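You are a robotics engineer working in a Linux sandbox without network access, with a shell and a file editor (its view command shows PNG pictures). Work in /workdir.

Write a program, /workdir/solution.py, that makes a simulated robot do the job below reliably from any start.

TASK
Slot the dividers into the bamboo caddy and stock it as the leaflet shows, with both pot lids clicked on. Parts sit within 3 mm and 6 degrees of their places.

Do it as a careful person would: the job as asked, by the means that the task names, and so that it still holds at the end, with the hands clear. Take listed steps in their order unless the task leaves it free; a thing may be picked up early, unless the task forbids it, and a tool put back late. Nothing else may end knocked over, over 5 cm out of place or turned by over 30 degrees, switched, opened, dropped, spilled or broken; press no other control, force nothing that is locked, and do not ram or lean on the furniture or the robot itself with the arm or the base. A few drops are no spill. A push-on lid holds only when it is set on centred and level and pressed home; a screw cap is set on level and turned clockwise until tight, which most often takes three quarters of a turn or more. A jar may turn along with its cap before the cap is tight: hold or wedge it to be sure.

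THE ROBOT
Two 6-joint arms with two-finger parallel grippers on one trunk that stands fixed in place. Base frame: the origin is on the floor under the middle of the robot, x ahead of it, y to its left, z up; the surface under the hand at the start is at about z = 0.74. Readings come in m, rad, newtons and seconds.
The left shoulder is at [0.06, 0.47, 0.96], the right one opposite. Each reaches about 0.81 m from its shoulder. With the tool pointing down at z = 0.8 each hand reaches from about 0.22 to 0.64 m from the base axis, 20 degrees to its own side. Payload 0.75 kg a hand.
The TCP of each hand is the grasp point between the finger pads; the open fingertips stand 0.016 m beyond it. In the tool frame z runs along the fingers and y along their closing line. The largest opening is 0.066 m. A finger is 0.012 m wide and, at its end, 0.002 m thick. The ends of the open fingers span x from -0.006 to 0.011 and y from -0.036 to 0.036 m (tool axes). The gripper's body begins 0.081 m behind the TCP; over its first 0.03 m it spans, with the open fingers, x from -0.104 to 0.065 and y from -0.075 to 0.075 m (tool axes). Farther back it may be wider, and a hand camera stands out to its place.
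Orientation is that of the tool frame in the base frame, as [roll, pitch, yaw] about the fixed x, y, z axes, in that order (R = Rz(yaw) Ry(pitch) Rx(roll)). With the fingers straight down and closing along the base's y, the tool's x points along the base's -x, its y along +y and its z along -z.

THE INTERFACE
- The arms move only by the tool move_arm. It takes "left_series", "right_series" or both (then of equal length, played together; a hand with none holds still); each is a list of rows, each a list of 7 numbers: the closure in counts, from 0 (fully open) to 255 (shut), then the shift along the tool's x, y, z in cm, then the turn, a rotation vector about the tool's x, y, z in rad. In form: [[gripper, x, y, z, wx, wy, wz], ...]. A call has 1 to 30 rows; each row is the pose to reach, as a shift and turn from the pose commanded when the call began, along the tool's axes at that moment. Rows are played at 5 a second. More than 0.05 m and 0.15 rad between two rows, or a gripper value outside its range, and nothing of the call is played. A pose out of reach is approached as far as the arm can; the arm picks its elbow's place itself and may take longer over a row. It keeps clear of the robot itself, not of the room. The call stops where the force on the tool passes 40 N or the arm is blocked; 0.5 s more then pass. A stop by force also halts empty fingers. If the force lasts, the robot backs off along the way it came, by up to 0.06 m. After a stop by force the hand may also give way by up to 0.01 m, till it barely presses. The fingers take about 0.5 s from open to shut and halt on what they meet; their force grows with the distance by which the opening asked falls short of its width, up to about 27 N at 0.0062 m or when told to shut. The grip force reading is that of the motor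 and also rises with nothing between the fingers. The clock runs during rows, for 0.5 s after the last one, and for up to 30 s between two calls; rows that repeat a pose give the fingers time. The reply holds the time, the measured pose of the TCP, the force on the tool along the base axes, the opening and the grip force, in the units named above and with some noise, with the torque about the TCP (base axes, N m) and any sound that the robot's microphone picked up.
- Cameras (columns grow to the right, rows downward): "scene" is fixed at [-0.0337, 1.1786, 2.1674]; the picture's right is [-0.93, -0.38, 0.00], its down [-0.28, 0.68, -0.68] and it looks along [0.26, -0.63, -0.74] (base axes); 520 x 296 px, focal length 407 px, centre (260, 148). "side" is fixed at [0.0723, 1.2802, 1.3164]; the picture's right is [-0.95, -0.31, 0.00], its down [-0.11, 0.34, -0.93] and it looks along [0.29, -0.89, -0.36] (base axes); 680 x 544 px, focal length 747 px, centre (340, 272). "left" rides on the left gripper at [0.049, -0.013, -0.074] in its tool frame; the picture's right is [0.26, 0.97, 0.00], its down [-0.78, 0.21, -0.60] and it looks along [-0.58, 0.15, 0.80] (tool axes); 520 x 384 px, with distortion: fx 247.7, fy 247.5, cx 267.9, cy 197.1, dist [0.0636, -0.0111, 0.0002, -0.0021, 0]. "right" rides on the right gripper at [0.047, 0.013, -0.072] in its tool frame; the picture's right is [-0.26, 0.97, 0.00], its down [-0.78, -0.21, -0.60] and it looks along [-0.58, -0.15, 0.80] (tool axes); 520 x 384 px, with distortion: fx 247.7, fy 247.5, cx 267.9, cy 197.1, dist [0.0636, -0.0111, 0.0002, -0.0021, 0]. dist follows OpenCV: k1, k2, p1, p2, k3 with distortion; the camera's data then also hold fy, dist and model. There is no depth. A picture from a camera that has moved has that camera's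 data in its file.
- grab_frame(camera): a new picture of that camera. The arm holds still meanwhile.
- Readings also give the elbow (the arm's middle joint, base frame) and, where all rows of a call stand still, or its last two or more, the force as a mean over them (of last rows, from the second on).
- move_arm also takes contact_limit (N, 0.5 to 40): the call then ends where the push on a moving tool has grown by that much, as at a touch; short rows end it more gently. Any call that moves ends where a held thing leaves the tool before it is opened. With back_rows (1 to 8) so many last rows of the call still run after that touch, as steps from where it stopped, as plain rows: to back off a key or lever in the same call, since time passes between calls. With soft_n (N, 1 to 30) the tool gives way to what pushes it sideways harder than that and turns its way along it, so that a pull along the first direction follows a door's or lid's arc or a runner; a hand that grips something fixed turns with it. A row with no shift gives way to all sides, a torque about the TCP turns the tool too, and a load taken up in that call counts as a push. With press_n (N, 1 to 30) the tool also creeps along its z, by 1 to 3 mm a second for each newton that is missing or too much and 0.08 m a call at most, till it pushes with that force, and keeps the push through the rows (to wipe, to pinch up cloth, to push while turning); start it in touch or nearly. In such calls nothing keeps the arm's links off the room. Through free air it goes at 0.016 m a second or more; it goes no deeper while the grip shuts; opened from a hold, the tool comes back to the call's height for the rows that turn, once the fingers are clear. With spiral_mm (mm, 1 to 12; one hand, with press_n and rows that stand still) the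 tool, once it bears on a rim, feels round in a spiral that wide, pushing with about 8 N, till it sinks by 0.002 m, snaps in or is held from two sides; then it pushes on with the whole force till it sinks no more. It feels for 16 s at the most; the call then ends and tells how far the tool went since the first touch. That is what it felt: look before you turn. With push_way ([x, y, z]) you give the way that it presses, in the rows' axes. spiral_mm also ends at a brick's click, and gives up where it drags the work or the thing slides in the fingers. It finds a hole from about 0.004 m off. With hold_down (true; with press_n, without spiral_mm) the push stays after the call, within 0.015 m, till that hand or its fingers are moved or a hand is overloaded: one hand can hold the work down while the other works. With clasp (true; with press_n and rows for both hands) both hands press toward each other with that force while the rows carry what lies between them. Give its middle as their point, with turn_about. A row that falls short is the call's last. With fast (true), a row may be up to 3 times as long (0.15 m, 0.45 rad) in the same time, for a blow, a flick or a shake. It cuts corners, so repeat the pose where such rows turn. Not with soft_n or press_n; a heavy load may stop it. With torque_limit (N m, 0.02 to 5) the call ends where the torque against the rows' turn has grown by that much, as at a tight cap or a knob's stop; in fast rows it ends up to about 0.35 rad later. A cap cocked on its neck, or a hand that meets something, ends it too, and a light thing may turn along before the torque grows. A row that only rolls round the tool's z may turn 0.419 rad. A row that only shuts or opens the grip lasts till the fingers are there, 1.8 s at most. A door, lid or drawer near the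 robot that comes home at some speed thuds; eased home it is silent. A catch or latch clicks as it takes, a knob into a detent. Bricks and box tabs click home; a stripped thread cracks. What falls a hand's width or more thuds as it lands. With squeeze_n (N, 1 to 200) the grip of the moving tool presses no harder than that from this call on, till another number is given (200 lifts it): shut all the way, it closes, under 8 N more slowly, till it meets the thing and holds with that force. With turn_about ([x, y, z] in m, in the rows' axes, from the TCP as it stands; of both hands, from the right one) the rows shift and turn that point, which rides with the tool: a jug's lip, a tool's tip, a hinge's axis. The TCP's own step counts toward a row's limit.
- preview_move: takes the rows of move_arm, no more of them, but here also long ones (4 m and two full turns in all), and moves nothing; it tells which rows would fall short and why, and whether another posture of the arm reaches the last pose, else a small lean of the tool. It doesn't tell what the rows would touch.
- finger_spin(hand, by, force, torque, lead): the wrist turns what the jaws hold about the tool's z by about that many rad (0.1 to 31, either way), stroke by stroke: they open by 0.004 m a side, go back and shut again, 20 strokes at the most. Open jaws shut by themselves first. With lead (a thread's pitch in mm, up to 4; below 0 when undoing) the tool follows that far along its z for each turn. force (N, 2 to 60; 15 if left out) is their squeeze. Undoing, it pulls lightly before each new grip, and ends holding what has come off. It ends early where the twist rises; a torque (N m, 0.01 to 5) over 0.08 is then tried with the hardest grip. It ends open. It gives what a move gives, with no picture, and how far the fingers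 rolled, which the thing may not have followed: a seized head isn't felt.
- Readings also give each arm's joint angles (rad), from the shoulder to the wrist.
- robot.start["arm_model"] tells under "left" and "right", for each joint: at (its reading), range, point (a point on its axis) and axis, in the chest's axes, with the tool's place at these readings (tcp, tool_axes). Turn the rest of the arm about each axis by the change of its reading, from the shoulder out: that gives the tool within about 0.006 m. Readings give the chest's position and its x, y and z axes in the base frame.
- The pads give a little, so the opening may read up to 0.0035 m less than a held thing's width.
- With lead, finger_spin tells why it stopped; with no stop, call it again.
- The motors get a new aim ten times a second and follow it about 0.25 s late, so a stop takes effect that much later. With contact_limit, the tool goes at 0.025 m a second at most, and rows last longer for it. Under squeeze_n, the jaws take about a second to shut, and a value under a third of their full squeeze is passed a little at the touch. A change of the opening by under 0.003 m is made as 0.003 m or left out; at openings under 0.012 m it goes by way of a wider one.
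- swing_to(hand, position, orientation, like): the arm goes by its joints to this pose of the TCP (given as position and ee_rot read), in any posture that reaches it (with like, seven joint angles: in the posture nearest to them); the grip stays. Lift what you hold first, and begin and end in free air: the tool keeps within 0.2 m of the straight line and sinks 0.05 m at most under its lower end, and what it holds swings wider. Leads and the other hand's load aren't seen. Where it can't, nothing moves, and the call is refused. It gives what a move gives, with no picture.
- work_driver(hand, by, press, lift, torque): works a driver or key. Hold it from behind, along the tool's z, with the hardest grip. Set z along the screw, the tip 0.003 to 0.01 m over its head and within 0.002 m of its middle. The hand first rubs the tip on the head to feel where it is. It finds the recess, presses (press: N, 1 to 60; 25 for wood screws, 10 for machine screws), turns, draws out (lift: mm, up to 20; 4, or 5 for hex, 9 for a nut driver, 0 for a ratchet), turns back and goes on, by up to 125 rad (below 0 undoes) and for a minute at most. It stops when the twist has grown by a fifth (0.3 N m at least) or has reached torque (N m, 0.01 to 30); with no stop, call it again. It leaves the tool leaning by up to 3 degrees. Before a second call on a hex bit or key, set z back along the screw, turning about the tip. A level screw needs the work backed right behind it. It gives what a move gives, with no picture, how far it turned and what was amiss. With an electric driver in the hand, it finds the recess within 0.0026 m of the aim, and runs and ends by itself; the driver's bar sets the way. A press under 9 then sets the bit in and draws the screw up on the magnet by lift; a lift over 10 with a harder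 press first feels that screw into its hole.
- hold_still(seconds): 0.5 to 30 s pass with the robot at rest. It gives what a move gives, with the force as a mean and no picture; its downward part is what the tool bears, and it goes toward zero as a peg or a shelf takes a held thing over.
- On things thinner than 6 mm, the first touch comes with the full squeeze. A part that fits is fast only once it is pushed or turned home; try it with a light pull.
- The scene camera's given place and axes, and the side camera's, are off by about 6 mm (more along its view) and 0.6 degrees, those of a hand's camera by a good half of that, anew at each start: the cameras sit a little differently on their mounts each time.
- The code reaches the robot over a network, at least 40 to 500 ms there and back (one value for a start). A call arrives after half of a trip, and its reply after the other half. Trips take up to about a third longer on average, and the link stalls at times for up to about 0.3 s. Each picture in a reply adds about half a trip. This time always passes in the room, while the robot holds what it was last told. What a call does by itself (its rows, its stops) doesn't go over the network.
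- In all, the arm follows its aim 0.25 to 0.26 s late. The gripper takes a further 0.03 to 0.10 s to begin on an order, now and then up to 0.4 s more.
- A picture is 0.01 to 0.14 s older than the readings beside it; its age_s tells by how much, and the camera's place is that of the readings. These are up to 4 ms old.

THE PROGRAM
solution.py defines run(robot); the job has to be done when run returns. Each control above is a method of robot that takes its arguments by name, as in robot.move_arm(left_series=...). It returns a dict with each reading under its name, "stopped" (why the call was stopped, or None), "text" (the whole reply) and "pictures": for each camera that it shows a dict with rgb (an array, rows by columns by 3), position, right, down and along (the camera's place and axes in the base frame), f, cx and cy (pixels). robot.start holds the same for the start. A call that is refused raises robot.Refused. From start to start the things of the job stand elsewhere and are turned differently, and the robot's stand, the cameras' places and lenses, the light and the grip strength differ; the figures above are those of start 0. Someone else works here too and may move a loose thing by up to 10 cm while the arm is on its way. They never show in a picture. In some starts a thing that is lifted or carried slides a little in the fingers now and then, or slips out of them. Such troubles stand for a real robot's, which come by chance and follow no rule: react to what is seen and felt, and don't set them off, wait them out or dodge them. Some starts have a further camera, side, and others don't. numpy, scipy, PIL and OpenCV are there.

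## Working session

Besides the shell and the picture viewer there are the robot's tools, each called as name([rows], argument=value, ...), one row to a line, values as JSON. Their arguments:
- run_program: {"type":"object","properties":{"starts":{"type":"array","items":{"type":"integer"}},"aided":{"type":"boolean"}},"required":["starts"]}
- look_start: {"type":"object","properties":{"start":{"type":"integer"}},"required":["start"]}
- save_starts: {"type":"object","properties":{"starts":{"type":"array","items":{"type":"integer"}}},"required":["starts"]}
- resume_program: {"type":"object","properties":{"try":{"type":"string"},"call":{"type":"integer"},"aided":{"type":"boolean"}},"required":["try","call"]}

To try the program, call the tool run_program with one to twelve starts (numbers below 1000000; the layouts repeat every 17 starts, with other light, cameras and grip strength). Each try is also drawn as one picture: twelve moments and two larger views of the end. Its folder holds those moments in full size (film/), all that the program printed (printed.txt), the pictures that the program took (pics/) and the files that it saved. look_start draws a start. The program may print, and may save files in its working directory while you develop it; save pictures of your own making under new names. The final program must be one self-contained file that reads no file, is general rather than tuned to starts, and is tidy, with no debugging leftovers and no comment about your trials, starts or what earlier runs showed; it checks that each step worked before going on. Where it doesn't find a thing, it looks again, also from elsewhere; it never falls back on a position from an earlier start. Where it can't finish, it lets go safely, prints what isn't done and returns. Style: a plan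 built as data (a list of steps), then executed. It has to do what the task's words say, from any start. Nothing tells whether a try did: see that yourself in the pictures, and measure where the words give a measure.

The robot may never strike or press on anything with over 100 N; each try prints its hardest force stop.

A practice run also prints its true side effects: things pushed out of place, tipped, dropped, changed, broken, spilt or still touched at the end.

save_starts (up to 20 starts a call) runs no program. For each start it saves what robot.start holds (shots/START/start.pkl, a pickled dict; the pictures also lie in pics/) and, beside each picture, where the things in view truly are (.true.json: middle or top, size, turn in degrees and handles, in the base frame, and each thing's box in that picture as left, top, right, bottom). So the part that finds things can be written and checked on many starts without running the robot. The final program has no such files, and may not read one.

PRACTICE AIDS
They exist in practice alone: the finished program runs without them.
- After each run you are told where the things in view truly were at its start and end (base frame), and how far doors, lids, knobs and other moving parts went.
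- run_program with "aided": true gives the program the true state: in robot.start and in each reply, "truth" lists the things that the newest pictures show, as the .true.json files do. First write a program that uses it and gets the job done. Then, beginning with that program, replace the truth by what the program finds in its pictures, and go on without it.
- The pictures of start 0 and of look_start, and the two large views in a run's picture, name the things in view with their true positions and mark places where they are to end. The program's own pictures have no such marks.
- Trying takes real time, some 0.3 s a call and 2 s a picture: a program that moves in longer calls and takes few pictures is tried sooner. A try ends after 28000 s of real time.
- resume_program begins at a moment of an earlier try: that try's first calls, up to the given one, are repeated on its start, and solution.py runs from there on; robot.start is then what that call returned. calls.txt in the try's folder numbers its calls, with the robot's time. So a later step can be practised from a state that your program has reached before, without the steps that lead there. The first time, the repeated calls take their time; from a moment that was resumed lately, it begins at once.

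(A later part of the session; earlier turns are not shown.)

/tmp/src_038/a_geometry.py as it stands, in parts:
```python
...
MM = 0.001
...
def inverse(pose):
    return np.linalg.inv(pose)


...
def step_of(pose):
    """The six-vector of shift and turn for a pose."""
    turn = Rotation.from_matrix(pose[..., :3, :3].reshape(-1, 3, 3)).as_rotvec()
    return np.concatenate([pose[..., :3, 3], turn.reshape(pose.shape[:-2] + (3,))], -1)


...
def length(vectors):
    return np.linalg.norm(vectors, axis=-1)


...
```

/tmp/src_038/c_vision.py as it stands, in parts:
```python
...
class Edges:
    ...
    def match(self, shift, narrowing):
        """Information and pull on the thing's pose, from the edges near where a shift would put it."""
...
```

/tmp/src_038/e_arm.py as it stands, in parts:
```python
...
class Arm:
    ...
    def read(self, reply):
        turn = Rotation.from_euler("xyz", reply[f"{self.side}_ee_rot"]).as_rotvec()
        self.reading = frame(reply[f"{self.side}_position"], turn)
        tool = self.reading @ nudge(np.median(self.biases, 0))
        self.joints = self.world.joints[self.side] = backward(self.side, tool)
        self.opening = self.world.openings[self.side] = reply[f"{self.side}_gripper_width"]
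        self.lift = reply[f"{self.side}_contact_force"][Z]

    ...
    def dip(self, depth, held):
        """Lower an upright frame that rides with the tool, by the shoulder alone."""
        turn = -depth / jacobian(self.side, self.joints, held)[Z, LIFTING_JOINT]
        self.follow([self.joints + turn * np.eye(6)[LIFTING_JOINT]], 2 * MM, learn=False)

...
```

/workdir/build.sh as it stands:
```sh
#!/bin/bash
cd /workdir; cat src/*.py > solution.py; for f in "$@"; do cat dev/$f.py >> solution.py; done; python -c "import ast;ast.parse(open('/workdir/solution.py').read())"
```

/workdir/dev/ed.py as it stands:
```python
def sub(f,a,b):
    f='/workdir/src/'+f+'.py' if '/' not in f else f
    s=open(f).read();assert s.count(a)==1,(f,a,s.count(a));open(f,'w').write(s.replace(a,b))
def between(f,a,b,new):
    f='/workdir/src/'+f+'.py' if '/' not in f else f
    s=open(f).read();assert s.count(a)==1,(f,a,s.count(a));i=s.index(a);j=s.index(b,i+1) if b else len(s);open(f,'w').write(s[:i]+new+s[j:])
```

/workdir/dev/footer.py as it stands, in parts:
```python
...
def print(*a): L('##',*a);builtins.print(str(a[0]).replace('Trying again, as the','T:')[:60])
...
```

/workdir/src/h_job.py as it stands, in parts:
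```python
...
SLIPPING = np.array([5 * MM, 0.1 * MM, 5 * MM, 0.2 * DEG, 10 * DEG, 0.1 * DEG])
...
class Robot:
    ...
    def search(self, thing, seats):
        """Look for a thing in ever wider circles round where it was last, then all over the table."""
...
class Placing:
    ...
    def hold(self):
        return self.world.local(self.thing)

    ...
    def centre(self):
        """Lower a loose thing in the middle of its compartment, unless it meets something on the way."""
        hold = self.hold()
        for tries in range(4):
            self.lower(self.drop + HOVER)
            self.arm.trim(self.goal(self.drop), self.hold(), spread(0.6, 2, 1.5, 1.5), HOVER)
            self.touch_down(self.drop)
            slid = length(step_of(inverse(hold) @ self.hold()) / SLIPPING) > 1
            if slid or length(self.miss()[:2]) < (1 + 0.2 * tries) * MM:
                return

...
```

run_program(starts=[17000,17009], aided=true)

```text
start 17000: the program ran to its end; ended at 2774 s after 1441 calls; force stops 0; side effects: none; picture: runs/040_start17000/film.png
truly, at the start (base frame, m): bamboo caddy middle [0.489, 0.038, 0.762], turned 99.0 degrees; long divider middle [0.291, 0.063, 0.764], turned -89.0 degrees; short divider middle [0.28, 0.272, 0.764], turned -121.0 degrees; short divider middle [0.314, 0.251, 0.764], turned -121.0 degrees; short divider middle [0.349, 0.231, 0.764], turned -121.0 degrees; mini shampoo middle [0.395, -0.171, 0.785], turned 46.0 degrees; mini conditioner middle [0.519, -0.362, 0.785], turned 123.0 degrees; mini shower gel middle [0.42, -0.313, 0.785], turned -63.0 degrees; mini lotion middle [0.492, -0.219, 0.785], turned 17.0 degrees; swab pot middle [0.308, 0.453, 0.769], turned 145.0 degrees;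 cotton pad pot middle [0.542, 0.272, 0.769], turned -177.0 degrees; shower cap box middle [0.357, -0.003, 0.77], turned -101.0 degrees; bath cube box middle [0.337, -0.358, 0.77], turned 175.0 degrees; pot lid middle [0.485, 0.474, 0.754], turned -179.0 degrees; pot lid middle [0.369, 0.365, 0.754], turned 98.0 degrees; slotted rest middle [0.314, 0.251, 0.748], turned -121.0 degrees
truly, at the end (base frame, m): bamboo caddy middle [0.494, 0.032, 0.762], turned 99.0 degrees; long divider middle [0.494, 0.032, 0.766], turned -81.0 degrees; short divider middle [0.487, 0.083, 0.766], turned -171.0 degrees; short divider middle [0.494, 0.032, 0.766], turned -171.0 degrees; short divider middle [0.502, -0.018, 0.766], turned -171.0 degrees; mini shampoo middle [0.48, -0.047, 0.793], turned 71.0 degrees; mini conditioner middle [0.474, 0.005, 0.793], turned 178.0 degrees; mini shower gel middle [0.46, 0.057, 0.793], turned -52.0 degrees; mini lotion middle [0.457, 0.102, 0.793], turned 70.0 degrees; swab pot middle [0.531, -0.039, 0.777], turned 34.0 degrees; cotton pad pot middle [0.507, 0.112, 0.777], turned 176.0 degrees; shower cap box middle [0.525, 0.01, 0.778], turned -82.0 degrees; bath cube box middle [0.516, 0.061, 0.778], turned -171.0 degrees; pot lid middle [0.507, 0.112, 0.813], turned 114.0 degrees; pot lid middle [0.531, -0.039, 0.813], turned 108.0 degrees; slotted rest middle [0.312, 0.253, 0.748], turned -120.0 degrees
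False 0.4/1.0 1.4/0.8 1.3/1.2 0.8/1.9 1.4/1.7 0.8/0.3 1.7/1.5 0.6/0.5
False 0.3/1.0 2.3/2.5 5.5/6.1 1.6/1.6 2.2/2.0 0.4/0.8 0.4/0.6 0.6/0.5
Not done: shower gel on the caddy
gap 17 elbow 35 calls 1441 clock 2773.8 cpu 223 wall 2115

start 17009: the program ran to its end; ended at 2713 s after 1430 calls; force stops 0; side effects: none; picture: runs/040_start17009/film.png
truly, at the start (base frame, m): bamboo caddy middle [0.415, 0.154, 0.762], turned -95.0 degrees; long divider middle [0.229, 0.132, 0.764], turned -87.0 degrees; short divider middle [0.268, 0.362, 0.764], turned -92.0 degrees; short divider middle [0.308, 0.361, 0.764], turned -92.0 degrees; short divider middle [0.348, 0.359, 0.764], turned -92.0 degrees; mini shampoo middle [0.388, -0.123, 0.785], turned -76.0 degrees; mini conditioner middle [0.28, -0.208, 0.785], turned -95.0 degrees; mini shower gel middle [0.325, -0.298, 0.785], turned 55.0 degrees; mini lotion middle [0.545, 0.204, 0.785], turned -46.0 degrees; swab pot middle [0.493, 0.485, 0.769], turned 117.0 degrees; cotton pad pot middle [0.279, 0.564, 0.769], turned 71.0 degrees; shower cap box middle [0.28, -0.015, 0.77], turned 128.0 degrees; bath cube box middle [0.489, -0.183, 0.77], turned -149.0 degrees; pot lid middle [0.322, 0.491, 0.754], turned -44.0 degrees; pot lid middle [0.518, 0.34, 0.754], turned -175.0 degrees; slotted rest middle [0.229, 0.132, 0.748], turned -87.0 degrees
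truly, at the end (base frame, m): bamboo caddy middle [0.415, 0.154, 0.762], turned -95.0 degrees; long divider middle [0.416, 0.154, 0.766], turned -95.0 degrees; short divider middle [0.411, 0.103, 0.766], turned 175.0 degrees; short divider middle [0.416, 0.154, 0.766], turned 175.0 degrees; short divider middle [0.42, 0.204, 0.766], turned 175.0 degrees; mini shampoo middle [0.447, 0.227, 0.793], turned -5.0 degrees; mini conditioner middle [0.444, 0.177, 0.793], turned -112.0 degrees; mini shower gel middle [0.44, 0.124, 0.793], turned 50.0 degrees; mini lotion middle [0.434, 0.078, 0.793], turned -65.0 degrees; swab pot middle [0.397, 0.232, 0.777], turned 67.0 degrees; cotton pad pot middle [0.383, 0.079, 0.777], turned -13.0 degrees; shower cap box middle [0.392, 0.181, 0.778], turned 175.0 degrees; bath cube box middle [0.388, 0.13, 0.778], turned 175.0 degrees; pot lid middle [0.383, 0.079, 0.813], turned -138.0 degrees; pot lid middle [0.397, 0.232, 0.813], turned 147.0 degrees; slotted rest middle [0.308, 0.361, 0.748], turned -92.0 degrees
False 0.9/1.6 1.3/1.6 1.9/1.7 0.8/0.9 0.2/0.6 2.0/1.7 0.4/1.4 1.4/0.8
False 1.4/1.4 1.0/1.6 2.2/3.0 2.6/2.3 0.2/0.6 1.2/0.7 0.4/1.4 1.3/0.9
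The caddy is stocked and both lids are clicked on.
gap 13 elbow 38 calls 1430 clock 2713.0 cpu 243 wall 2115
```

```bash
cd /workdir && python dev/rel.py 40
```

```text
bottle 35 pre [1.3 1.7] shift [0.9 2.4] final [1.4 2.3] >1.8 0.37
    z -5-1 32 shift [0.9 2.4] final>1.8 0.34
    z 1-2 3 shift [0.6 1.8] final>1.8 0.67
    tilt 0 14 shift [0.8 2.2] final>1.8 0.36
    tilt 12 9 shift [0.8 2.3] final>1.8 0.44
    tilt 22 6 shift [0.8 1.5] final>1.8 0.0
    tilt 30 4 shift [1.  1.4] final>1.8 0.5
    tilt 37 2 shift [2.8 3. ] final>1.8 1.0
    lean 0.0 18 shift [0.7 2.6] final>1.8 0.5
    lean 0.4 14 shift [1.  1.9] final>1.8 0.21
    lean 0.8 3 shift [0.8 1.8] final>1.8 0.33
    again 27 shift [0.9 2. ] final>1.8 0.3
    first 8 shift [0.8 3.1] final>1.8 0.62
box 14 pre [1.2 2.4] shift [1.  1.6] final [1.8 2.4] >1.8 0.5
    z -5-1 9 shift [0.9 1.2] final>1.8 0.33
    z 1-2 2 shift [1.1 1.1] final>1.8 0.5
    z 6-8 1 shift [1.7 1.7] final>1.8 1.0
    z 8-40 2 shift [1.5 1.8] final>1.8 1.0
    tilt 0 1 shift [0.2 0.2] final>1.8 0.0
    tilt 22 8 shift [1.1 1.5] final>1.8 0.5
    tilt 30 3 shift [0.9 1. ] final>1.8 0.33
    tilt 37 2 shift [1.5 1.8] final>1.8 1.0
    lean 0.0 6 shift [1.2 1.8] final>1.8 0.67
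    lean 0.4 3 shift [1.  1.1] final>1.8 0.33
    lean 0.8 4 shift [0.9 1. ] final>1.8 0.5
    lean 1.5 1 shift [1.3 1.3] final>1.8 0.0
    again 10 shift [1.  1.2] final>1.8 0.4
    first 4 shift [1.4 1.8] final>1.8 0.75
pot 15 pre [1. 2.] shift [0.6 1.3] final [1.3 2.2] >1.8 0.4
    z -5-1 11 shift [0.6 1.1] final>1.8 0.27
    z 1-2 4 shift [0.6 2.6] final>1.8 0.75
    tilt 0 4 shift [0.5 1. ] final>1.8 0.25
    tilt 12 6 shift [0.8 2.4] final>1.8 0.5
    tilt 22 2 shift [0.4 0.5] final>1.8 0.5
    tilt 30 3 shift [0.4 0.6] final>1.8 0.33
    lean 0.0 6 shift [0.5 1.3] final>1.8 0.17
    lean 0.4 9 shift [0.6 1.5] final>1.8 0.56
    again 11 shift [0.6 1.1] final>1.8 0.36
    first 4 shift [0.6 2.6] final>1.8 0.5
```

```bash
cd /workdir && awk '/INSPECT/{q=1} /PICK shower gel/{p=1} /PICK (cond|shower cap|lotion|swab|pad|lid|bath|sham)/{p=0} /INSPECT/{p=0} p&&q' runs/040_start17000/log.txt | cut -c1-170 | sed 's/showergel/g/; s/hand \[/h[/' | head -100
```

```text
PICK shower gel left tilt 22 ^ [0.0 3.6 90.6] call 1049 t 2027.9
  look 227 l g=76 | err [-2.8 3.4 -0.3] tilt 0 z [8.0 98.0]
    reach z=124.3 [-0.0 1.2 -0.7 -0.1 0.2 -0.3] F [-1  1  6]
  look 228 l g=89 | err [-3.0 3.3 -0.3] tilt 0 z [8.0 98.0]
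    reach z=114.3 [1.6 -0.4 -0.7 0.3 0.1 -0.3] F [0 2 4]
    trim 1
    reach z=103.3 [-1.0 -0.2 0.5 -0.3 -0.2 -0.1] F [ 3 -2  5]
    reach z=98.3 [-0.5 2.4 2.2 -0.5 -0.4 -0.0] F [-3  3  4]
    fingers -> 22.0 12.2
PLACE shower gel caddy [25.5 25.5 8.0] call 1062
  look 229 r g=96 | rel [-3.1 -0.9 -0.3 0.5 0.5 -0.1] h[-0.0 0.3 -0.1 0.0] | err [-2.8 2.8 -0.4] tilt 0 z [8.0 98.0]
    reach z=12.0 [0.9 1.7 0.3 0.5 0.1 -0.3] F [ 4 -4 -8]
    trim 6
    dip 3.3 went 2.9 [-1  1  4]
  look 230 r g=83 | rel [-0.4 0.7 -0.0 0.3 0.5 -0.5] h[-0.1 0.8 0.1 0.0] | err [-3.4 3.0 -0.1] tilt 1 z [8.0 99.0]
  LETGO drop 0
    reach z=120.2 [-0.3 0.6 -2.1 0.1 0.1 0.1] F [ 0 -1 -8]
  look 231 l g=73 | rel [0.8 -0.3 -0.0 -0.0 -0.0 -0.5] | err [-3.1 2.6 -0.1] tilt 0 z [8.0 98.0]
  look 232 r g=81 | rel [0.8 -0.3 -0.1 0.0 -0.0 -0.5] | err [-3.2 2.5 -0.1] tilt 0 z [8.0 98.0]
PICK shower gel left tilt 22 ^ [0.0 3.6 90.6] call 1077 t 2078.3
  look 233 l g=75 | err [-3.0 2.6 -0.1] tilt 0 z [8.0 98.0]
    reach z=124.5 [-0.9 -0.4 0.1 0.0 0.1 0.1] F [-12  12   2]
  look 234 l g=96 | err [-3.0 2.6 -0.2] tilt 0 z [8.0 98.0]
    reach z=114.4 [0.5 -0.6 -0.1 0.2 0.0 -0.1] F [ 3 -1  6]
    trim 1
    reach z=103.4 [-0.4 0.1 0.7 -0.1 -0.3 0.0] F [-1  2  5]
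    reach z=98.4 [-1.1 0.1 1.1 -0.2 -0.6 -0.1] F [-14  11   1]
    fingers -> 22.0 12.4
PLACE shower gel caddy [25.5 25.5 8.0] call 1089
  look 235 r g=91 | rel [0.5 0.8 -0.3 0.9 0.2 -0.5] h[-0.0 1.2 -0.2 0.0] | err [-2.6 4.0 -0.4] tilt 0 z [8.0 98.0]
    reach z=11.9 [-0.1 1.2 -0.0 0.4 -0.2 -0.4] F [ 17 -14  -5]
    trim 3
    dip 4.5 went 3.6 [-6  6  2]
  look 236 r g=88 | rel [0.8 0.0 0.3 0.1 -0.2 0.2] h[-0.1 1.1 -0.2 0.0] | err [-2.7 3.8 -0.7] tilt 1 z [8.0 99.0]
  LETGO drop 0
    reach z=121.8 [0.5 -0.4 0.4 0.1 -0.0 -0.0] F [ 0 -1 -9]
  look 237 l g=68 | rel [0.9 -0.9 -0.0 -0.0 -0.0 0.2] | err [-3.0 3.1 -0.1] tilt 0 z [8.0 98.0]
  look 238 r g=86 | rel [0.8 -0.9 -0.1 0.0 -0.0 0.2] | err [-3.1 3.0 -0.1] tilt 0 z [8.0 98.0]
PICK shower gel left tilt 22 ^ [0.0 3.6 90.6] call 1101 t 2121.7
  look 239 l g=77 | err [-2.9 3.0 -0.1] tilt 0 z [8.0 98.0]
    reach z=124.4 [-3.5 2.1 2.3 -0.2 -0.3 0.2] F [-5  4  3]
  look 240 l g=86 | err [-2.8 2.9 -0.2] tilt 0 z [8.0 98.0]
    reach z=114.4 [-1.8 1.3 -0.7 -0.1 -0.3 -0.2] F [-9  8  3]
    trim 1
    reach z=103.4 [1.6 -0.9 -0.1 0.4 0.3 -0.0] F [ 3 -3  6]
    reach z=98.4 [-1.1 0.1 1.2 -0.1 -0.6 -0.2] F [-15  12   1]
    fingers -> 22.0 12.3
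PLACE shower gel caddy [25.5 25.5 8.0] call 1113
  look 241 r g=84 | rel [0.7 0.5 -0.4 1.1 0.2 0.2] h[-0.0 1.4 -0.3 0.0] | err [-3.1 3.5 -0.4] tilt 0 z [8.0 98.0]
    reach z=11.9 [-1.7 1.6 -1.8 0.3 0.4 -0.2] F [ 16 -14  -5]
    trim 11
    dip 5.3 went 4.5 [-12  11   2]
  look 242 r g=91 | rel [0.4 -1.2 0.4 0.1 -0.5 -0.2] h[-0.1 1.4 -0.3 0.0] | err [-2.8 3.4 -0.7] tilt 1 z [8.0 99.0]
    reach z=11.9 [4.2 -2.8 5.3 -0.4 -1.0 -0.1] F [ 15 -13  -6]
    trim 5
    dip 5.6 went 5.1 [-12   9   3]
  look 243 r g=85 | rel [-0.5 1.1 -0.1 0.6 0.5 0.3] h[-0.1 1.6 -0.2 0.1] | err [-2.3 3.2 -0.1] tilt 1 z [8.0 99.0]
  LETGO drop 0
    reach z=120.5 [0.5 0.1 -1.6 -0.0 0.3 0.1] F [ 0  0 -8]
  look 244 l g=65 | rel [-0.3 -0.3 -0.1 -0.0 -0.0 0.3] | err [-2.2 3.6 -0.1] tilt 0 z [8.0 98.0]
  look 245 r g=85 | rel [-0.4 -0.3 -0.1 -0.0 -0.0 0.3] | err [-2.3 3.5 -0.2] tilt 0 z [8.0 98.0]
```

```bash
cd /workdir && awk '/look 245 /{p=1} p' runs/040_start17000/log.txt | grep -v "reach\|trim\|dip" | cut -c1-150 | sed 's/hand \[[^]]*\]//; s/| err.*//' | head -120
```

```text
  look 245 r showergel=85 | rel [-0.4 -0.3 -0.1 -0.0 -0.0 0.3] 
PICK lotion left tilt 12 v [0.0 2.0 91.0] call 1141 t 2189.1
  look 246 l lotion=97 
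  look 247 l lotion=89 
    fingers -> 22.0 12.5
PLACE lotion caddy [76.5 25.5 8.0] call 1154
  look 248 r lotion=94 | rel [1.2 0.0 0.5 0.3 -0.2 0.3]  
  look 249 r lotion=91 | rel [-0.2 0.4 0.6 -0.3 0.0 -0.1]  
  LETGO drop 0
  look 250 l lotion=91 | rel [-0.6 0.9 -0.0 0.0 0.0 -0.1] 
  look 251 r lotion=95 | rel [-0.6 0.8 -0.0 0.0 0.0 -0.1] 
PICK lotion left tilt 12 v [0.0 2.0 91.0] call 1171 t 2243.9
  look 252 l lotion=97 
  look 253 l lotion=88 
    fingers -> 22.0 15.5
PLACE lotion caddy [76.5 25.5 8.0] call 1184
  look 254 r lotion=89 | rel [0.1 1.5 -0.0 0.7 0.0 -0.2]  
  look 255 r lotion=91 | rel [0.7 -1.1 -0.5 0.2 0.1 -0.5]  
  LETGO drop 0
  look 256 l lotion=89 | rel [0.3 -1.5 0.0 0.0 -0.0 -0.5] 
  look 257 r lotion=90 | rel [0.3 -1.6 -0.0 0.0 -0.0 -0.5] 
PICK lotion left tilt 12 v [0.0 2.0 91.0] call 1195 t 2285.4
  look 258 l lotion=97 
  look 259 l lotion=87 
    fingers -> 22.0 12.6
PLACE lotion caddy [76.5 25.5 8.0] call 1207
  look 260 r lotion=86 | rel [0.8 -4.6 0.6 -0.3 0.0 -0.6]  
  look 261 r lotion=90 | rel [-1.3 -0.7 -0.5 0.1 -0.1 0.0]  
  LETGO drop 0
  look 262 l lotion=86 | rel [-1.0 -1.0 -0.0 0.0 0.0 0.0] 
  look 263 r lotion=92 | rel [-1.0 -1.1 0.0 0.0 0.0 0.0] 
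PICK shower cap box left tilt 22 v [0.0 14.8 70.7] call 1224 t 2335.3
  look 264 l shampoo=42 showercapbox=98 
  look 265 l shampoo=40 showercapbox=94 
    fingers -> 39.4 4.2
PLACE shower cap box caddy [-25.5 -25.5 8.0] call 1237
    refit showergel 22->69 [-2.3 2.8 -0.0 -0.0 -0.0 0.0]
  look 266 r showercapbox=88 | rel [-1.1 1.7 -1.2 0.4 0.0 -0.0]  
  look 267 r showercapbox=92 | rel [-1.8 1.8 -1.8 0.3 0.0 -0.2]  
  LETGO drop 0
  look 268 l showercapbox=95 | rel [-1.9 0.5 -0.0 -0.0 0.0 -0.1] 
  look 269 r showercapbox=89 | rel [-1.9 0.6 -0.1 -0.0 0.0 -0.2] 
PICK shower cap box left tilt 30 v [0.0 17.4 70.9] call 1249 t 2387.0
  look 270 l showercapbox=92 
  look 271 l shampoo=33 showercapbox=93 
    fingers -> 39.1 8.1
PLACE shower cap box caddy [-25.5 -25.5 8.0] call 1262
  look 272 r showercapbox=85 | rel [-0.3 1.0 -1.2 0.4 -0.5 -0.4]  
  look 273 r showercapbox=95 | rel [0.1 -0.6 1.0 -1.1 -0.1 -0.6]  
  LETGO drop 0
  look 274 l showercapbox=95 | rel [-0.6 -1.5 -0.1 -0.0 0.0 0.1] 
  look 275 r showercapbox=91 | rel [-0.6 -1.4 -0.1 -0.0 0.0 0.1] 
PICK shower cap box left tilt 30 v [0.0 17.4 70.9] call 1281 t 2447.9
  look 276 l shampoo=41 showercapbox=92 
  look 277 l shampoo=40 showercapbox=95 
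    fingers -> 39.1 7.4
PLACE shower cap box caddy [-25.5 -25.5 8.0] call 1294
  look 278 r showercapbox=87 | rel [-0.9 -0.8 -0.8 0.1 0.1 0.5]  
  look 279 r showercapbox=92 | rel [2.0 -1.3 0.3 -0.8 -0.2 -0.0]  
  LETGO drop 0
  look 280 l showercapbox=96 | rel [1.8 -1.5 -0.1 -0.0 0.0 -0.4] 
  look 281 r showercapbox=89 | rel [1.8 -1.4 -0.0 -0.0 0.0 -0.4] 
PICK bath cube box left tilt 22 v [0.0 5.3 68.2] call 1309 t 2502.1
  look 282 l bathcubebox=98 
  look 283 l bathcubebox=96 
    fingers -> 39.7 5.2
PLACE bath cube box caddy [25.5 -25.5 8.0] call 1323
  look 284 r bathcubebox=86 | rel [0.5 -0.0 -0.3 0.3 0.1 -0.2]  
  look 285 r bathcubebox=86 | rel [0.6 0.9 -1.0 0.6 0.0 0.0]  
  LETGO drop 0
  look 286 l shampoo=37 bathcubebox=95 | rel [0.5 -0.1 -0.1 -0.0 0.0 0.3] 
  look 287 r bathcubebox=87 | rel [0.5 -0.1 -0.1 -0.0 0.0 0.3] 
PICK swab pot right tilt 30 ^ [4.1 -4.1 82.4] call 1339 t 2558.8
  look 288 r swabpot=100 
  look 289 r swabpot=100 
    fingers -> 15.2 32.8
PLACE swab pot caddy [-76.5 -25.5 8.0] call 1354
  look 290 l swabpot=62 | rel [1.6 0.1 0.3 -0.0 -0.3 0.8]  
  look 291 l swabpot=82 | rel [-1.8 1.0 0.8 -0.3 0.4 0.1]  
  LETGO drop 0
  look 292 r swabpot=97 | rel [-1.7 1.4 0.0 0.0 0.0 0.1] 
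  look 293 l swabpot=59 | rel [-1.7 1.4 0.0 -0.0 0.0 0.1] 
PICK swab pot right tilt 30 ^ [4.1 -4.1 82.4] call 1365 t 2613.2
  look 294 r swabpot=100 
  look 295 r swabpot=100 
    fingers -> 14.9 33.7
PLACE swab pot caddy [-76.5 -25.5 8.0] call 1377
  look 296 l swabpot=73 | rel [-2.2 2.2 0.4 0.1 -0.2 0.2]  
  look 297 l swabpot=83 | rel [-0.4 0.8 0.4 0.1 -0.5 0.8]  
  LETGO drop 0
  look 298 r swabpot=100 | rel [-1.0 0.7 -0.0 0.0 -0.0 0.8] 
  look 299 l shampoo=40 swabpot=59 | rel [-1.0 0.8 0.0 -0.0 -0.0 0.8] 
PICK swab pot right tilt 30 ^ [4.1 -4.1 82.4] call 1390 t 2657.2
  look 300 r showergel=37 swabpot=100 
  look 301 r swabpot=100 
    fingers -> 15.2 33.3
PLACE swab pot caddy [-76.5 -25.5 8.0] call 1402
  look 302 l swabpot=64 | rel [-0.7 1.1 0.1 0.0 -0.4 0.8]  
  look 303 l swabpot=91 | rel [-0.7 0.4 1.5 -0.0 0.3 0.0]  
  LETGO drop 0
  look 304 r swabpot=100 | rel [-0.3 0.1 0.0 0.0 0.0 0.0] 
  look 305 l swabpot=77 | rel [-0.3 0.2 0.0 -0.0 0.0 0.0] 
  look 306 l 
  look 307 l 
  look 308 l 
  look 309 r 
  look 310 r 
  look 311 r 
INSPECT False call 1439
    shampoo [0.3 0.0 -0.4 0.0 0.1 -74.7] true [0.7 0.7]
    conditioner [1.3 -1.8 -0.3 -0.1 -0.1 -45.5] true [2.0 -1.5]
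    shower gel [3.8 4.0 -0.4 -0.0 -0.0 -89.7] true [4.5 4.2]
    lotion [-1.6 -0.1 -0.3 -0.0 -0.0 -45.0] true [-1.6 0.1]
    shower cap box [-1.4 -1.7 -0.2 -0.0 0.0 -90.3] true [-1.1 -1.7]
    bath cube box [-0.1 -0.4 -0.1 0.0 0.0 -90.1] true [-0.3 -0.8]
    swab pot [0.1 -0.3 0.1 -0.0 -0.0 150.0] true [0.6 0.1]
    pad pot [-0.1 0.6 -0.0 0.1 -0.1 -105.4] true [0.5 0.1]
## Not done: shower gel on the caddy
```

```bash
cd /workdir/dev && python - <<'EOF'
from ed import *
sub('h_job','''            slid = length(step_of(inverse(hold) @ self.hold()) / SLIPPING) > 1
''','''            slid = length((self.hold() - hold)[:3, 3]) > 8 * MM
''')
EOF
cd .. && ./build.sh footer tight
```

```text
(no output)
```

run_program(starts=[17000,17009], aided=true)

```text
start 17000: the program ran to its end; ended at 3160 s after 1701 calls; force stops 0; side effects: none; picture: runs/041_start17000/film.png
truly, at the start (base frame, m): bamboo caddy middle [0.489, 0.038, 0.762], turned 99.0 degrees; long divider middle [0.291, 0.063, 0.764], turned -89.0 degrees; short divider middle [0.28, 0.272, 0.764], turned -121.0 degrees; short divider middle [0.314, 0.251, 0.764], turned -121.0 degrees; short divider middle [0.349, 0.231, 0.764], turned -121.0 degrees; mini shampoo middle [0.395, -0.171, 0.785], turned 46.0 degrees; mini conditioner middle [0.519, -0.362, 0.785], turned 123.0 degrees; mini shower gel middle [0.42, -0.313, 0.785], turned -63.0 degrees; mini lotion middle [0.492, -0.219, 0.785], turned 17.0 degrees; swab pot middle [0.308, 0.453, 0.769], turned 145.0 degrees; cotton pad pot middle [0.542, 0.272, 0.769], turned -177.0 degrees; shower cap box middle [0.357, -0.003, 0.77], turned -101.0 degrees; bath cube box middle [0.337, -0.358, 0.77], turned 175.0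 degrees; pot lid middle [0.485, 0.474, 0.754], turned -179.0 degrees; pot lid middle [0.369, 0.365, 0.754], turned 98.0 degrees; slotted rest middle [0.314, 0.251, 0.748], turned -121.0 degrees
truly, at the end (base frame, m): bamboo caddy middle [0.49, 0.038, 0.762], turned 99.0 degrees; long divider middle [0.489, 0.037, 0.766], turned -81.0 degrees; short divider middle [0.482, 0.087, 0.766], turned -171.0 degrees; short divider middle [0.49, 0.037, 0.766], turned -171.0 degrees; short divider middle [0.497, -0.013, 0.766], turned -171.0 degrees; mini shampoo middle [0.476, -0.04, 0.793], turned 69.0 degrees; mini conditioner middle [0.468, 0.008, 0.793], turned 179.0 degrees; mini shower gel middle [0.459, 0.055, 0.793], turned -57.0 degrees; mini lotion middle [0.449, 0.109, 0.793], turned 85.0 degrees; swab pot middle [0.527, -0.032, 0.777], turned 31.0 degrees; cotton pad pot middle [0.505, 0.118, 0.777], turned 177.0 degrees; shower cap box middle [0.52, 0.015, 0.778], turned -81.0 degrees; bath cube box middle [0.511, 0.066, 0.778], turned -171.0 degrees; pot lid middle [0.505, 0.118, 0.813], turned 115.0 degrees; pot lid middle [0.527, -0.032, 0.813], turned 105.0 degrees; slotted rest middle [0.313, 0.252, 0.748], turned -121.0 degrees
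False 1.3/0.4 0.5/1.2 1.2/1.2 0.8/1.6 1.7/2.3 0.9/1.2 1.1/0.8 1.7/2.0
False 1.7/1.9 0.1/1.2 3.9/4.5 3.4/3.7 1.8/2.0 0.8/1.2 1.7/1.5 2.4/2.0
Not done: shower gel on the caddy, lotion on the caddy
gap 16 elbow 41 calls 1701 clock 3159.7 cpu 249 wall 2328

start 17009: the program ran to its end; ended at 3263 s after 1807 calls; force stops 0; side effects: none; picture: runs/041_start17009/film.png
truly, at the start (base frame, m): bamboo caddy middle [0.415, 0.154, 0.762], turned -95.0 degrees; long divider middle [0.229, 0.132, 0.764], turned -87.0 degrees; short divider middle [0.268, 0.362, 0.764], turned -92.0 degrees; short divider middle [0.308, 0.361, 0.764], turned -92.0 degrees; short divider middle [0.348, 0.359, 0.764], turned -92.0 degrees; mini shampoo middle [0.388, -0.123, 0.785], turned -76.0 degrees; mini conditioner middle [0.28, -0.208, 0.785], turned -95.0 degrees; mini shower gel middle [0.325, -0.298, 0.785], turned 55.0 degrees; mini lotion middle [0.545, 0.204, 0.785], turned -46.0 degrees; swab pot middle [0.493, 0.485, 0.769], turned 117.0 degrees; cotton pad pot middle [0.279, 0.564, 0.769], turned 71.0 degrees; shower cap box middle [0.28, -0.015, 0.77], turned 128.0 degrees; bath cube box middle [0.489, -0.183, 0.77], turned -149.0 degrees; pot lid middle [0.322, 0.491, 0.754], turned -44.0 degrees; pot lid middle [0.518, 0.34, 0.754], turned -175.0 degrees; slotted rest middle [0.229, 0.132, 0.748], turned -87.0 degrees
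truly, at the end (base frame, m): bamboo caddy middle [0.414, 0.154, 0.762], turned -95.0 degrees; long divider middle [0.415, 0.154, 0.766], turned -95.0 degrees; short divider middle [0.411, 0.104, 0.766], turned 175.0 degrees; short divider middle [0.414, 0.154, 0.766], turned 175.0 degrees; short divider middle [0.419, 0.205, 0.766], turned 175.0 degrees; mini shampoo middle [0.444, 0.229, 0.793], turned -4.0 degrees; mini conditioner middle [0.442, 0.176, 0.793], turned -69.0 degrees; mini shower gel middle [0.438, 0.127, 0.793], turned 50.0 degrees; mini lotion middle [0.435, 0.076, 0.793], turned -67.0 degrees; swab pot middle [0.395, 0.233, 0.777], turned 54.0 degrees; cotton pad pot middle [0.383, 0.081, 0.777], turned -10.0 degrees; shower cap box middle [0.391, 0.182, 0.778], turned 85.0 degrees; bath cube box middle [0.387, 0.128, 0.778], turned -95.0 degrees; pot lid middle [0.383, 0.081, 0.813], turned -137.0 degrees; pot lid middle [0.395, 0.233, 0.813], turned 149.0 degrees; slotted rest middle [0.309, 0.361, 0.748], turned -92.0 degrees
False 2.9/2.4 1.3/1.7 1.4/1.6 1.0/1.8 2.0/2.1 1.5/1.7 1.2/0.9 1.9/1.9
False 2.0/1.6 1.9/1.5 0.7/0.7 0.6/1.6 0.4/0.7 2.8/2.6 0.3/0.8 1.2/1.3
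The caddy is stocked and both lids are clicked on.
gap 17 elbow 39 calls 1807 clock 3262.5 cpu 289 wall 2419
```

```bash
cd /workdir && python dev/rel.py 41
```

```text
bottle 35 pre [0.7 1.3] shift [1.3 3.4] final [1.7 3.6] >1.8 0.46
    z -5-1 31 shift [1.  3.5] final>1.8 0.39
    z 1-2 4 shift [1.9 2. ] final>1.8 1.0
    tilt 0 15 shift [1.6 3.1] final>1.8 0.73
    tilt 12 10 shift [2.  3.8] final>1.8 0.4
    tilt 22 5 shift [0.8 1. ] final>1.8 0.0
    tilt 30 3 shift [0.2 1.1] final>1.8 0.0
    tilt 37 2 shift [1.2 1.6] final>1.8 0.5
    lean 0.0 20 shift [0.8 2.1] final>1.8 0.35
    lean 0.4 10 shift [1.7 2.3] final>1.8 0.6
    lean 0.8 5 shift [2.5 3.7] final>1.8 0.6
    again 27 shift [1.3 3.6] final>1.8 0.44
    first 8 shift [1.1 2.1] final>1.8 0.5
box 17 pre [0.9 1.6] shift [1.1 2. ] final [1.8 2.3] >1.8 0.41
    z -5-1 11 shift [1.2 2.4] final>1.8 0.36
    z 1-2 2 shift [0.7 0.9] final>1.8 0.0
    z 6-8 1 shift [1. 1.] final>1.8 0.0
    z 8-40 3 shift [1.5 1.7] final>1.8 1.0
    tilt 0 2 shift [0.7 1.1] final>1.8 0.5
    tilt 12 2 shift [0.8 1. ] final>1.8 0.0
    tilt 22 9 shift [1.5 2.4] final>1.8 0.56
    tilt 30 4 shift [1.  1.1] final>1.8 0.25
    lean 0.0 5 shift [1.  1.3] final>1.8 0.2
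    lean 0.4 7 shift [1.2 1.6] final>1.8 0.43
    lean 0.8 4 shift [1.  2.1] final>1.8 0.5
    lean 1.5 1 shift [2.6 2.6] final>1.8 1.0
    again 12 shift [1.1 2.3] final>1.8 0.33
    first 5 shift [1.2 1.6] final>1.8 0.6
pot 16 pre [0.9 1.4] shift [0.8 2.9] final [1.3 2.2] >1.8 0.19
    z -5-1 13 shift [0.8 1.8] final>1.8 0.15
    z 2-3 2 shift [2.5 3.8] final>1.8 0.5
    z 8-40 1 shift [0.5 0.5] final>1.8 0.0
    tilt 0 5 shift [0.7 1.1] final>1.8 0.0
    tilt 12 6 shift [1.3 2.9] final>1.8 0.33
    tilt 22 1 shift [4.2 4.2] final>1.8 1.0
    tilt 30 4 shift [0.5 0.7] final>1.8 0.0
    lean 0.0 7 shift [1.1 1.5] final>1.8 0.14
    lean 0.4 7 shift [0.6 1. ] final>1.8 0.0
    lean 0.8 1 shift [4.2 4.2] final>1.8 1.0
    lean 1.5 1 shift [3.8 3.8] final>1.8 1.0
    again 12 shift [0.8 1.4] final>1.8 0.08
    first 4 shift [2.2 4.1] final>1.8 0.5
```

```bash
cd /workdir && cat > dev/rel2.py <<'EOF'
import re,glob,sys,numpy as np
np.set_printoptions(formatter={'float':lambda x:'%4.1f'%x})
A=lambda k,l:np.array(re.search(k+r' \[([^\]]*)\]',l)[1].split(),float)
for f in sorted(glob.glob('runs/%s*/log.txt'%sys.argv[1])):
    L=open(f).read().split('\n');name=None;print(f)
    for i,l in enumerate(L):
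        m=re.match(r'PICK (.*) (left|right) tilt (\d+) (.)',l)
        if m: tilt=m[2][0]+m[3]+m[4]
        m=re.match(r'PLACE (.*) caddy',l)
        if m: name=m[1];n=0
        elif l.startswith('PLACE'): name=None
        if 'rel [' in l: pre=l
        if l.startswith('    dip'): dip=l.split('dip ')[1];n+=1 if name else 0
        if 'LETGO' in l and name and 'divider' not in name and 'err [' in pre:
            post=[x for x in L[i+1:i+6] if 'rel [' in x][:2]
            if post and 'err [' in post[-1]:
                q=post[-1];a,b=A('rel',pre),A('rel',q)
                print('%-8s %-5s n%d pre'%(name.replace(' ','')[:8],tilt,n),a[:5],'post',b[:2],'shift %.1f'%np.hypot(*(b-a)[:2]),'meas %.1f'%np.hypot(*(A('err',q)-A('err',pre))[:2]),'tilt',re.search(r'tilt (\d+)',pre)[1],'hand',A('hand',pre)[:2],'s',re.findall(r'=(\d+)',pre)[-1],'L'+pre.split()[1],dip.replace('went','>'))
EOF
python dev/rel2.py 041 | cut -c1-170
```

```text
runs/041_start17000/log.txt
shampoo  r22v  n2 pre [ 0.8 -0.4  0.4 -0.1  0.3] post [ 0.7 -0.3] shift 0.1 meas 0.4 tilt 0 hand [-0.4  0.4] s 96 L60 4.5 > 3.9 [-2 -2  6]
conditio r30v  n3 pre [-0.7  0.5  0.1  0.3 -0.2] post [-0.8  0.3] shift 0.2 meas 1.1 tilt 1 hand [-0.3  0.3] s 75 L69 3.7 > 3.0 [-4 -5  5]
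showerge r37^  n2 pre [ 0.3  0.9  0.7 -0.1  0.3] post [-0.4  0.9] shift 0.7 meas 0.9 tilt 1 hand [ 0.4 -1.4] s 92 L77 4.8 > 3.6 [-4 -5  4]
lotion   l22v  n2 pre [-0.2 -0.2  0.2 -0.1  0.1] post [-0.6  0.5] shift 0.8 meas 1.1 tilt 0 hand [-0.8 -2.4] s 91 L92 4.4 > 3.5 [-3  3  5]
showerca l30^  n2 pre [-0.8 -0.3  7.9  0.1  0.2] post [-1.4 -1.1] shift 1.0 meas 0.8 tilt 0 hand [ 0.3  0.6] s 96 L100 4.7 > 5.0 [-7  6  2]
bathcube l22v  n3 pre [ 0.1 -0.7  9.1  0.0  0.5] post [-0.4 -2.1] shift 1.5 meas 1.3 tilt 1 hand [-0.2  0.5] s 96 L116 3.5 > 2.8 [-18  11   1]
bathcube l22v  n2 pre [-0.1 -1.0  1.4 -0.8  0.2] post [-0.4 -1.3] shift 0.4 meas 0.9 tilt 1 hand [-0.2  0.5] s 93 L123 5.3 > 3.7 [-3  2  3]
swabpot  r30v  n5 pre [-1.6  0.3 10.2 -0.1  0.2] post [-1.1  0.5] shift 0.5 meas 0.5 tilt 0 hand [-0.5  0.7] s 97 L141 3.8 > 1.8 [-4 -5  4]
padpot   l22v  n5 pre [-0.7 -0.9  2.7 -0.9  0.4] post [ 0.0  3.2] shift 4.2 meas 2.8 tilt 4 hand [-1.5 -5.2] s 60 L152 4.2 > 1.0 [-10   6   2]
padpot   l12^  n2 pre [-0.2  0.9 -0.3  0.3 -0.5] post [-1.6  0.7] shift 1.4 meas 1.0 tilt 1 hand [ 3.1  0.1] s 89 L179 5.4 > 4.9 [-8  6  4]
shampoo  r22v  n1 pre [-0.1  1.0 -0.1  0.2  0.2] post [ 0.8  1.5] shift 1.0 meas 1.0 tilt 1 hand [-0.3 -0.2] s 88 L191 5.9 > 5.3 [0 1 7]
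shampoo  r22v  n2 pre [-0.3  0.2 -0.9  0.1  0.1] post [-1.0 -0.2] shift 0.8 meas 0.6 tilt 1 hand [ 1.6  1.3] s 85 L198 4.8 > 4.7 [-8 -6  4]
shampoo  r22v  n1 pre [-0.4  0.6  0.1 -0.0  0.7] post [ 0.2  1.4] shift 1.0 meas 0.4 tilt 1 hand [-0.8 -0.4] s 91 L204 4.7 > 3.9 [-5 -5  4]
conditio l30^  n4 pre [ 0.5 -0.8 -0.1  0.2 -0.2] post [ 1.7 -0.3] shift 1.3 meas 0.4 tilt 1 hand [-1.3 -0.7] s 98 L213 3.7 > 3.3 [-8  9  2]
conditio l30^  n1 pre [-0.2  0.1 -0.9  0.2  0.3] post [-0.0  0.1] shift 0.2 meas 0.3 tilt 0 hand [-1.1 -0.6] s 98 L219 2.8 > 2.7 [-10  10   4]
showerge l12^  n2 pre [-1.0  0.3 -0.3  1.3  0.6] post [-2.2 -3.3] shift 3.8 meas 1.8 tilt 1 hand [-1.3  4.6] s 80 L226 4.4 > 4.1 [-7  8  2]
showerge l12^  n3 pre [ 0.4  1.1  0.0  0.8  0.2] post [ 0.5 -1.4] shift 2.5 meas 1.0 tilt 1 hand [-1.0  3.8] s 81 L234 6.1 > 5.3 [-13  12   1]
showerge l12^  n1 pre [ 0.3 -0.5 -0.0  0.3 -0.2] post [ 0.2 -3.7] shift 3.2 meas 0.9 tilt 2 hand [-0.7  2.6] s 78 L240 4.7 > 4.1 [ 2 -1  6]
lotion   l12v  n4 pre [-0.4 -1.3  0.2 -0.3 -0.0] post [-0.9 -1.2] shift 0.5 meas 0.3 tilt 0 hand [-0.3 -0.8] s 94 L249 4.8 > 4.0 [-2  2  4]
lotion   l12v  n1 pre [-0.3 -0.3 -0.2  0.1 -0.0] post [ 0.1 -0.1] shift 0.4 meas 0.6 tilt 1 hand [-0.2 -0.5] s 95 L255 3.7 > 3.3 [-2  3  4]
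showerca l30v  n1 pre [ 0.7 -0.5 -0.9 -0.5  0.4] post [ 0.7 -1.0] shift 0.5 meas 0.5 tilt 0 hand [-0.0  0.1] s 94 L261 3.5 > 3.6 [-19  14   2]
showerca l30v  n2 pre [ 0.6 -1.0  0.9 -0.2 -0.0] post [ 0.4 -2.1] shift 1.1 meas 1.2 tilt 0 hand [ 0.0  1.3] s 97 L268 4.7 > 2.9 [ 3 -2  5]
showerca l30v  n3 pre [ 0.4 -0.8  1.2 -0.5  0.0] post [ 0.5 -1.7] shift 0.9 meas 1.2 tilt 1 hand [ 0.1  1.5] s 97 L276 4.5 > 3.0 [ 2 -2  4]
bathcube l22^  n2 pre [ 0.3  0.2 -1.0 -0.1  0.1] post [-0.1 -1.2] shift 1.5 meas 0.5 tilt 1 hand [ 0.1  1.7] s 97 L283 3.6 > 4.0 [ 4 -3  6]
bathcube l22^  n2 pre [-0.1 -0.4  0.5  0.7 -0.1] post [ 0.3 -1.8] shift 1.5 meas 1.1 tilt 0 hand [ 0.1  2.3] s 39 L290 5.3 > 3.8 [ 3 -1  4]
bathcube l22^  n3 pre [-0.2  1.0 -1.5  1.0  0.4] post [-0.4 -0.5] shift 1.5 meas 1.0 tilt 0 hand [ 0.1  1.5] s 96 L298 3.9 > 4.5 [-3  3  4]
swabpot  r30^  n2 pre [ 0.7  0.8  0.2  0.4 -0.2] post [ 0.7  0.4] shift 0.4 meas 0.3 tilt 0 hand [ 0.1 -0.1] s 88 L305 4.4 > 3.8 [-15 -18   3]
swabpot  r30^  n1 pre [-0.4 -0.6  0.2 -0.5  0.1] post [-0.6 -0.8] shift 0.3 meas 0.6 tilt 1 hand [-0.5  0.5] s 92 L311 4.0 > 3.0 [-13 -12   3]
swabpot  r30^  n4 pre [-0.9 -0.8  2.0 -0.4 -0.2] post [-1.6 -0.4] shift 0.8 meas 0.4 tilt 0 hand [-5.2  5.5] s 68 L320 4.8 > 2.3 [-12 -12   5]
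padpot   l12^  n4 pre [ 0.2  0.3 -0.1  0.0  0.3] post [-1.7  0.1] shift 1.9 meas 1.2 tilt 2 hand [ 3.6  0.1] s 91 L329 5.6 > 5.1 [-7  6  3]
padpot   l12^  n3 pre [-0.8  0.3  0.0  0.0 -0.2] post [-1.6  0.3] shift 0.8 meas 0.7 tilt 0 hand [ 2.4 -0.5] s 95 L337 5.7 > 5.0 [-4  3  3]
padpot   l12^  n2 pre [ 0.6  0.7 -0.3 -0.1  0.2] post [ 1.6  1.3] shift 1.2 meas 0.4 tilt 1 hand [-1.2  0.3] s 81 L344 4.8 > 4.6 [-4  5  3]
runs/041_start17009/log.txt
shampoo  l37v  n2 pre [-0.5  0.1  1.3  0.5  0.4] post [-2.1 -0.6] shift 1.7 meas 1.1 tilt 0 hand [ 0.2 -0.0] s 65 L84 5.2 > 3.9 [-1 -1  4]
shampoo  l0v   n1 pre [-0.1 -0.3  1.0 -0.4 -0.2] post [-2.1  0.0] shift 2.0 meas 0.6 tilt 1 hand [ 0.5 -0.7] s 79 L90 3.5 > 2.0 [2 0 4]
shampoo  l0v   n4 pre [-0.6  2.5  0.1  0.3  0.0] post [-0.5  2.5] shift 0.1 meas 0.9 tilt 1 hand [ 0.3  0.0] s 69 L99 4.6 > 4.0 [-4  3  3]
conditio l0v   n2 pre [-0.6 -0.6  0.6 -0.4  0.5] post [-1.9 -1.3] shift 1.5 meas 1.1 tilt 1 hand [ 0.2  1.1] s 74 L114 4.9 > 3.9 [ 1 -1  4]
conditio l0v   n2 pre [ 1.1  0.4  0.3  0.4 -0.2] post [ 1.6  0.4] shift 0.5 meas 1.0 tilt 1 hand [-0.1 -0.4] s 83 L121 4.6 > 3.7 [ 3 -1  6]
showerge l0v   n3 pre [ 0.2  0.4 -0.6  1.0  0.4] post [-0.1 -2.0] shift 2.4 meas 1.5 tilt 0 hand [-0.8  0.4] s 84 L137 5.4 > 5.3 [ 5 -7 10]
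showerge l0v   n1 pre [-0.6  0.4 -0.6  0.9  0.1] post [-0.6 -0.9] shift 1.3 meas 0.5 tilt 0 hand [-0.2  0.9] s 75 L143 3.4 > 3.4 [-10  10   4]
lotion   l12^  n2 pre [ 0.6 -0.1 -0.3  0.6  0.3] post [ 0.6 -2.0] shift 1.9 meas 0.6 tilt 1 hand [-0.4  0.6] s 91 L151 3.6 > 3.5 [-10   9   2]
lotion   l12^  n3 pre [ 0.5 -0.5 -0.2 -0.1  0.2] post [ 1.2 -1.0] shift 0.9 meas 0.9 tilt 1 hand [ 1.1 -1.0] s 84 L159 4.0 > 3.6 [-16  14   1]
showerca l0v   n5 pre [ 0.0  0.7  0.6  0.6 -0.2] post [-0.9  1.5] shift 1.2 meas 1.3 tilt 2 hand [ 0.1 -0.6] s 87 L170 4.9 > 4.0 [-5  4  5]
bathcube l0v   n5 pre [-1.0 -2.1 11.1 -0.6  0.6] post [-1.0 -2.3] shift 0.2 meas 0.4 tilt 1 hand [ 0.1  0.0] s 92 L188 4.7 > 2.4 [-3  3  3]
bathcube l12^  n1 pre [-0.2  0.0  0.5 -0.2  0.1] post [-1.0  0.6] shift 1.0 meas 0.6 tilt 1 hand [-0.1 -0.6] s 91 L194 3.8 > 2.9 [ 2 -2  4]
swabpot  l12v  n3 pre [ 0.8  0.1 -0.0  0.1 -0.1] post [ 1.2 -0.1] shift 0.4 meas 1.1 tilt 0 hand [-0.2 -0.1] s 91 L203 4.6 > 3.9 [ 3 -1  6]
padpot   l12v  n5 pre [ 3.7  0.1  0.5 -1.1 -1.8] post [ 0.6  2.3] shift 3.8 meas 1.8 tilt 2 hand [ 3.6 -3.9] s 95 L214 4.8 > 3.4 [-8 15  4]
swabpot  l0v   n1 pre [-0.6 -0.4  0.2 -0.4  0.6] post [-1.0 -0.4] shift 0.4 meas 0.4 tilt 2 hand [ 0.6  0.3] s 95 L228 4.1 > 3.3 [-8  5  5]
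shampoo  l0v   n3 pre [ 0.3 -0.2 -0.4 -0.0 -0.4] post [-3.3  1.3] shift 3.9 meas 2.3 tilt 1 hand [ 3.6 -1.0] s 90 L251 4.3 > 3.7 [-9  7  1]
shampoo  l0v   n4 pre [-0.3 -1.5 -0.0 -0.1  0.9] post [-3.8 -1.0] shift 3.5 meas 2.1 tilt 1 hand [ 3.1 -1.3] s 88 L260 4.8 > 4.3 [-10   6   2]
shampoo  l0v   n1 pre [-0.2  0.3 -0.2 -0.3  0.1] post [ 0.3  1.8] shift 1.6 meas 0.8 tilt 1 hand [-0.0  0.1] s 89 L266 4.5 > 4.3 [-5  3  3]
conditio l0v   n2 pre [ 0.5 -0.4  1.1  0.2 -0.1] post [-0.4 -2.2] shift 2.0 meas 0.9 tilt 1 hand [ 0.0  1.9] s 75 L273 4.3 > 2.6 [-12   9   5]
conditio l0v   n2 pre [-0.0  0.9 -0.5  0.3 -0.3] post [-0.9 -0.4] shift 1.6 meas 1.0 tilt 1 hand [ 1.0  0.7] s 65 L280 4.3 > 4.3 [ 2 -2  5]
conditio l0v   n2 pre [-0.6  0.3  0.1  0.3  0.2] post [-0.6 -1.7] shift 2.0 meas 0.9 tilt 1 hand [-0.0  2.0] s 63 L287 4.3 > 3.7 [-12  10   3]
showerge l0v   n3 pre [ 1.1 -0.7  0.4  0.2 -0.1] post [ 1.6 -1.0] shift 0.6 meas 0.5 tilt 1 hand [-0.1 -0.0] s 80 L295 4.8 > 3.7 [-14  12   3]
showerge l0v   n3 pre [ 1.1 -0.5  1.3  0.4 -0.0] post [ 1.5 -1.5] shift 1.1 meas 0.3 tilt 1 hand [-1.0  1.6] s 88 L303 4.4 > 2.6 [-4  4  3]
showerge l0v   n3 pre [ 0.1  0.2  0.4 -0.2  0.1] post [ 0.6 -0.5] shift 0.9 meas 0.7 tilt 1 hand [-0.3  0.6] s 84 L311 5.1 > 4.2 [-2  1  6]
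lotion   l12^  n3 pre [ 0.4 -0.8 -0.3 -0.3  0.4] post [-0.5  1.1] shift 2.1 meas 1.2 tilt 2 hand [ 1.7 -3.3] s 80 L319 4.7 > 4.5 [-5  4  5]
lotion   l12^  n3 pre [-0.8 -0.9  0.3 -0.2 -0.1] post [-2.5  3.0] shift 4.3 meas 1.5 tilt 4 hand [ 2.2 -4.6] s 87 L327 5.6 > 4.7 [ 6 -2  7]
lotion   l12^  n1 pre [ 0.4  0.1 -0.4  0.0  0.2] post [ 0.7  0.0] shift 0.3 meas 0.3 tilt 0 hand [ 0.3 -0.5] s 87 L333 4.4 > 4.1 [-9  8  4]Traceback (most recent call last):
  File "/workdir/dev/rel2.py", line 18, in <module>
    print('%-8s %-5s n%d pre'%(name.replace(' ','')[:8],tilt,n),a[:5],'post',b[:2],'shift %.1f'%np.hypot(*(b-a)[:2]),'meas %.1f'%np.hypot(*(A('err',q)-A('err',pre))[:2]),'tilt',re.search(r'tilt (\d+)',pre)[1],'hand',A('hand',pre)[:2],'s',re.findall(r'=(\d+)',pre)[-1],'L'+pre.split()[1],dip.replace('went','>'))
                                                                                                                                                                                                                                              ~~~~~~~~~~~~~~~~~~~~~~~~~^^^^
IndexError: list index out of range
```

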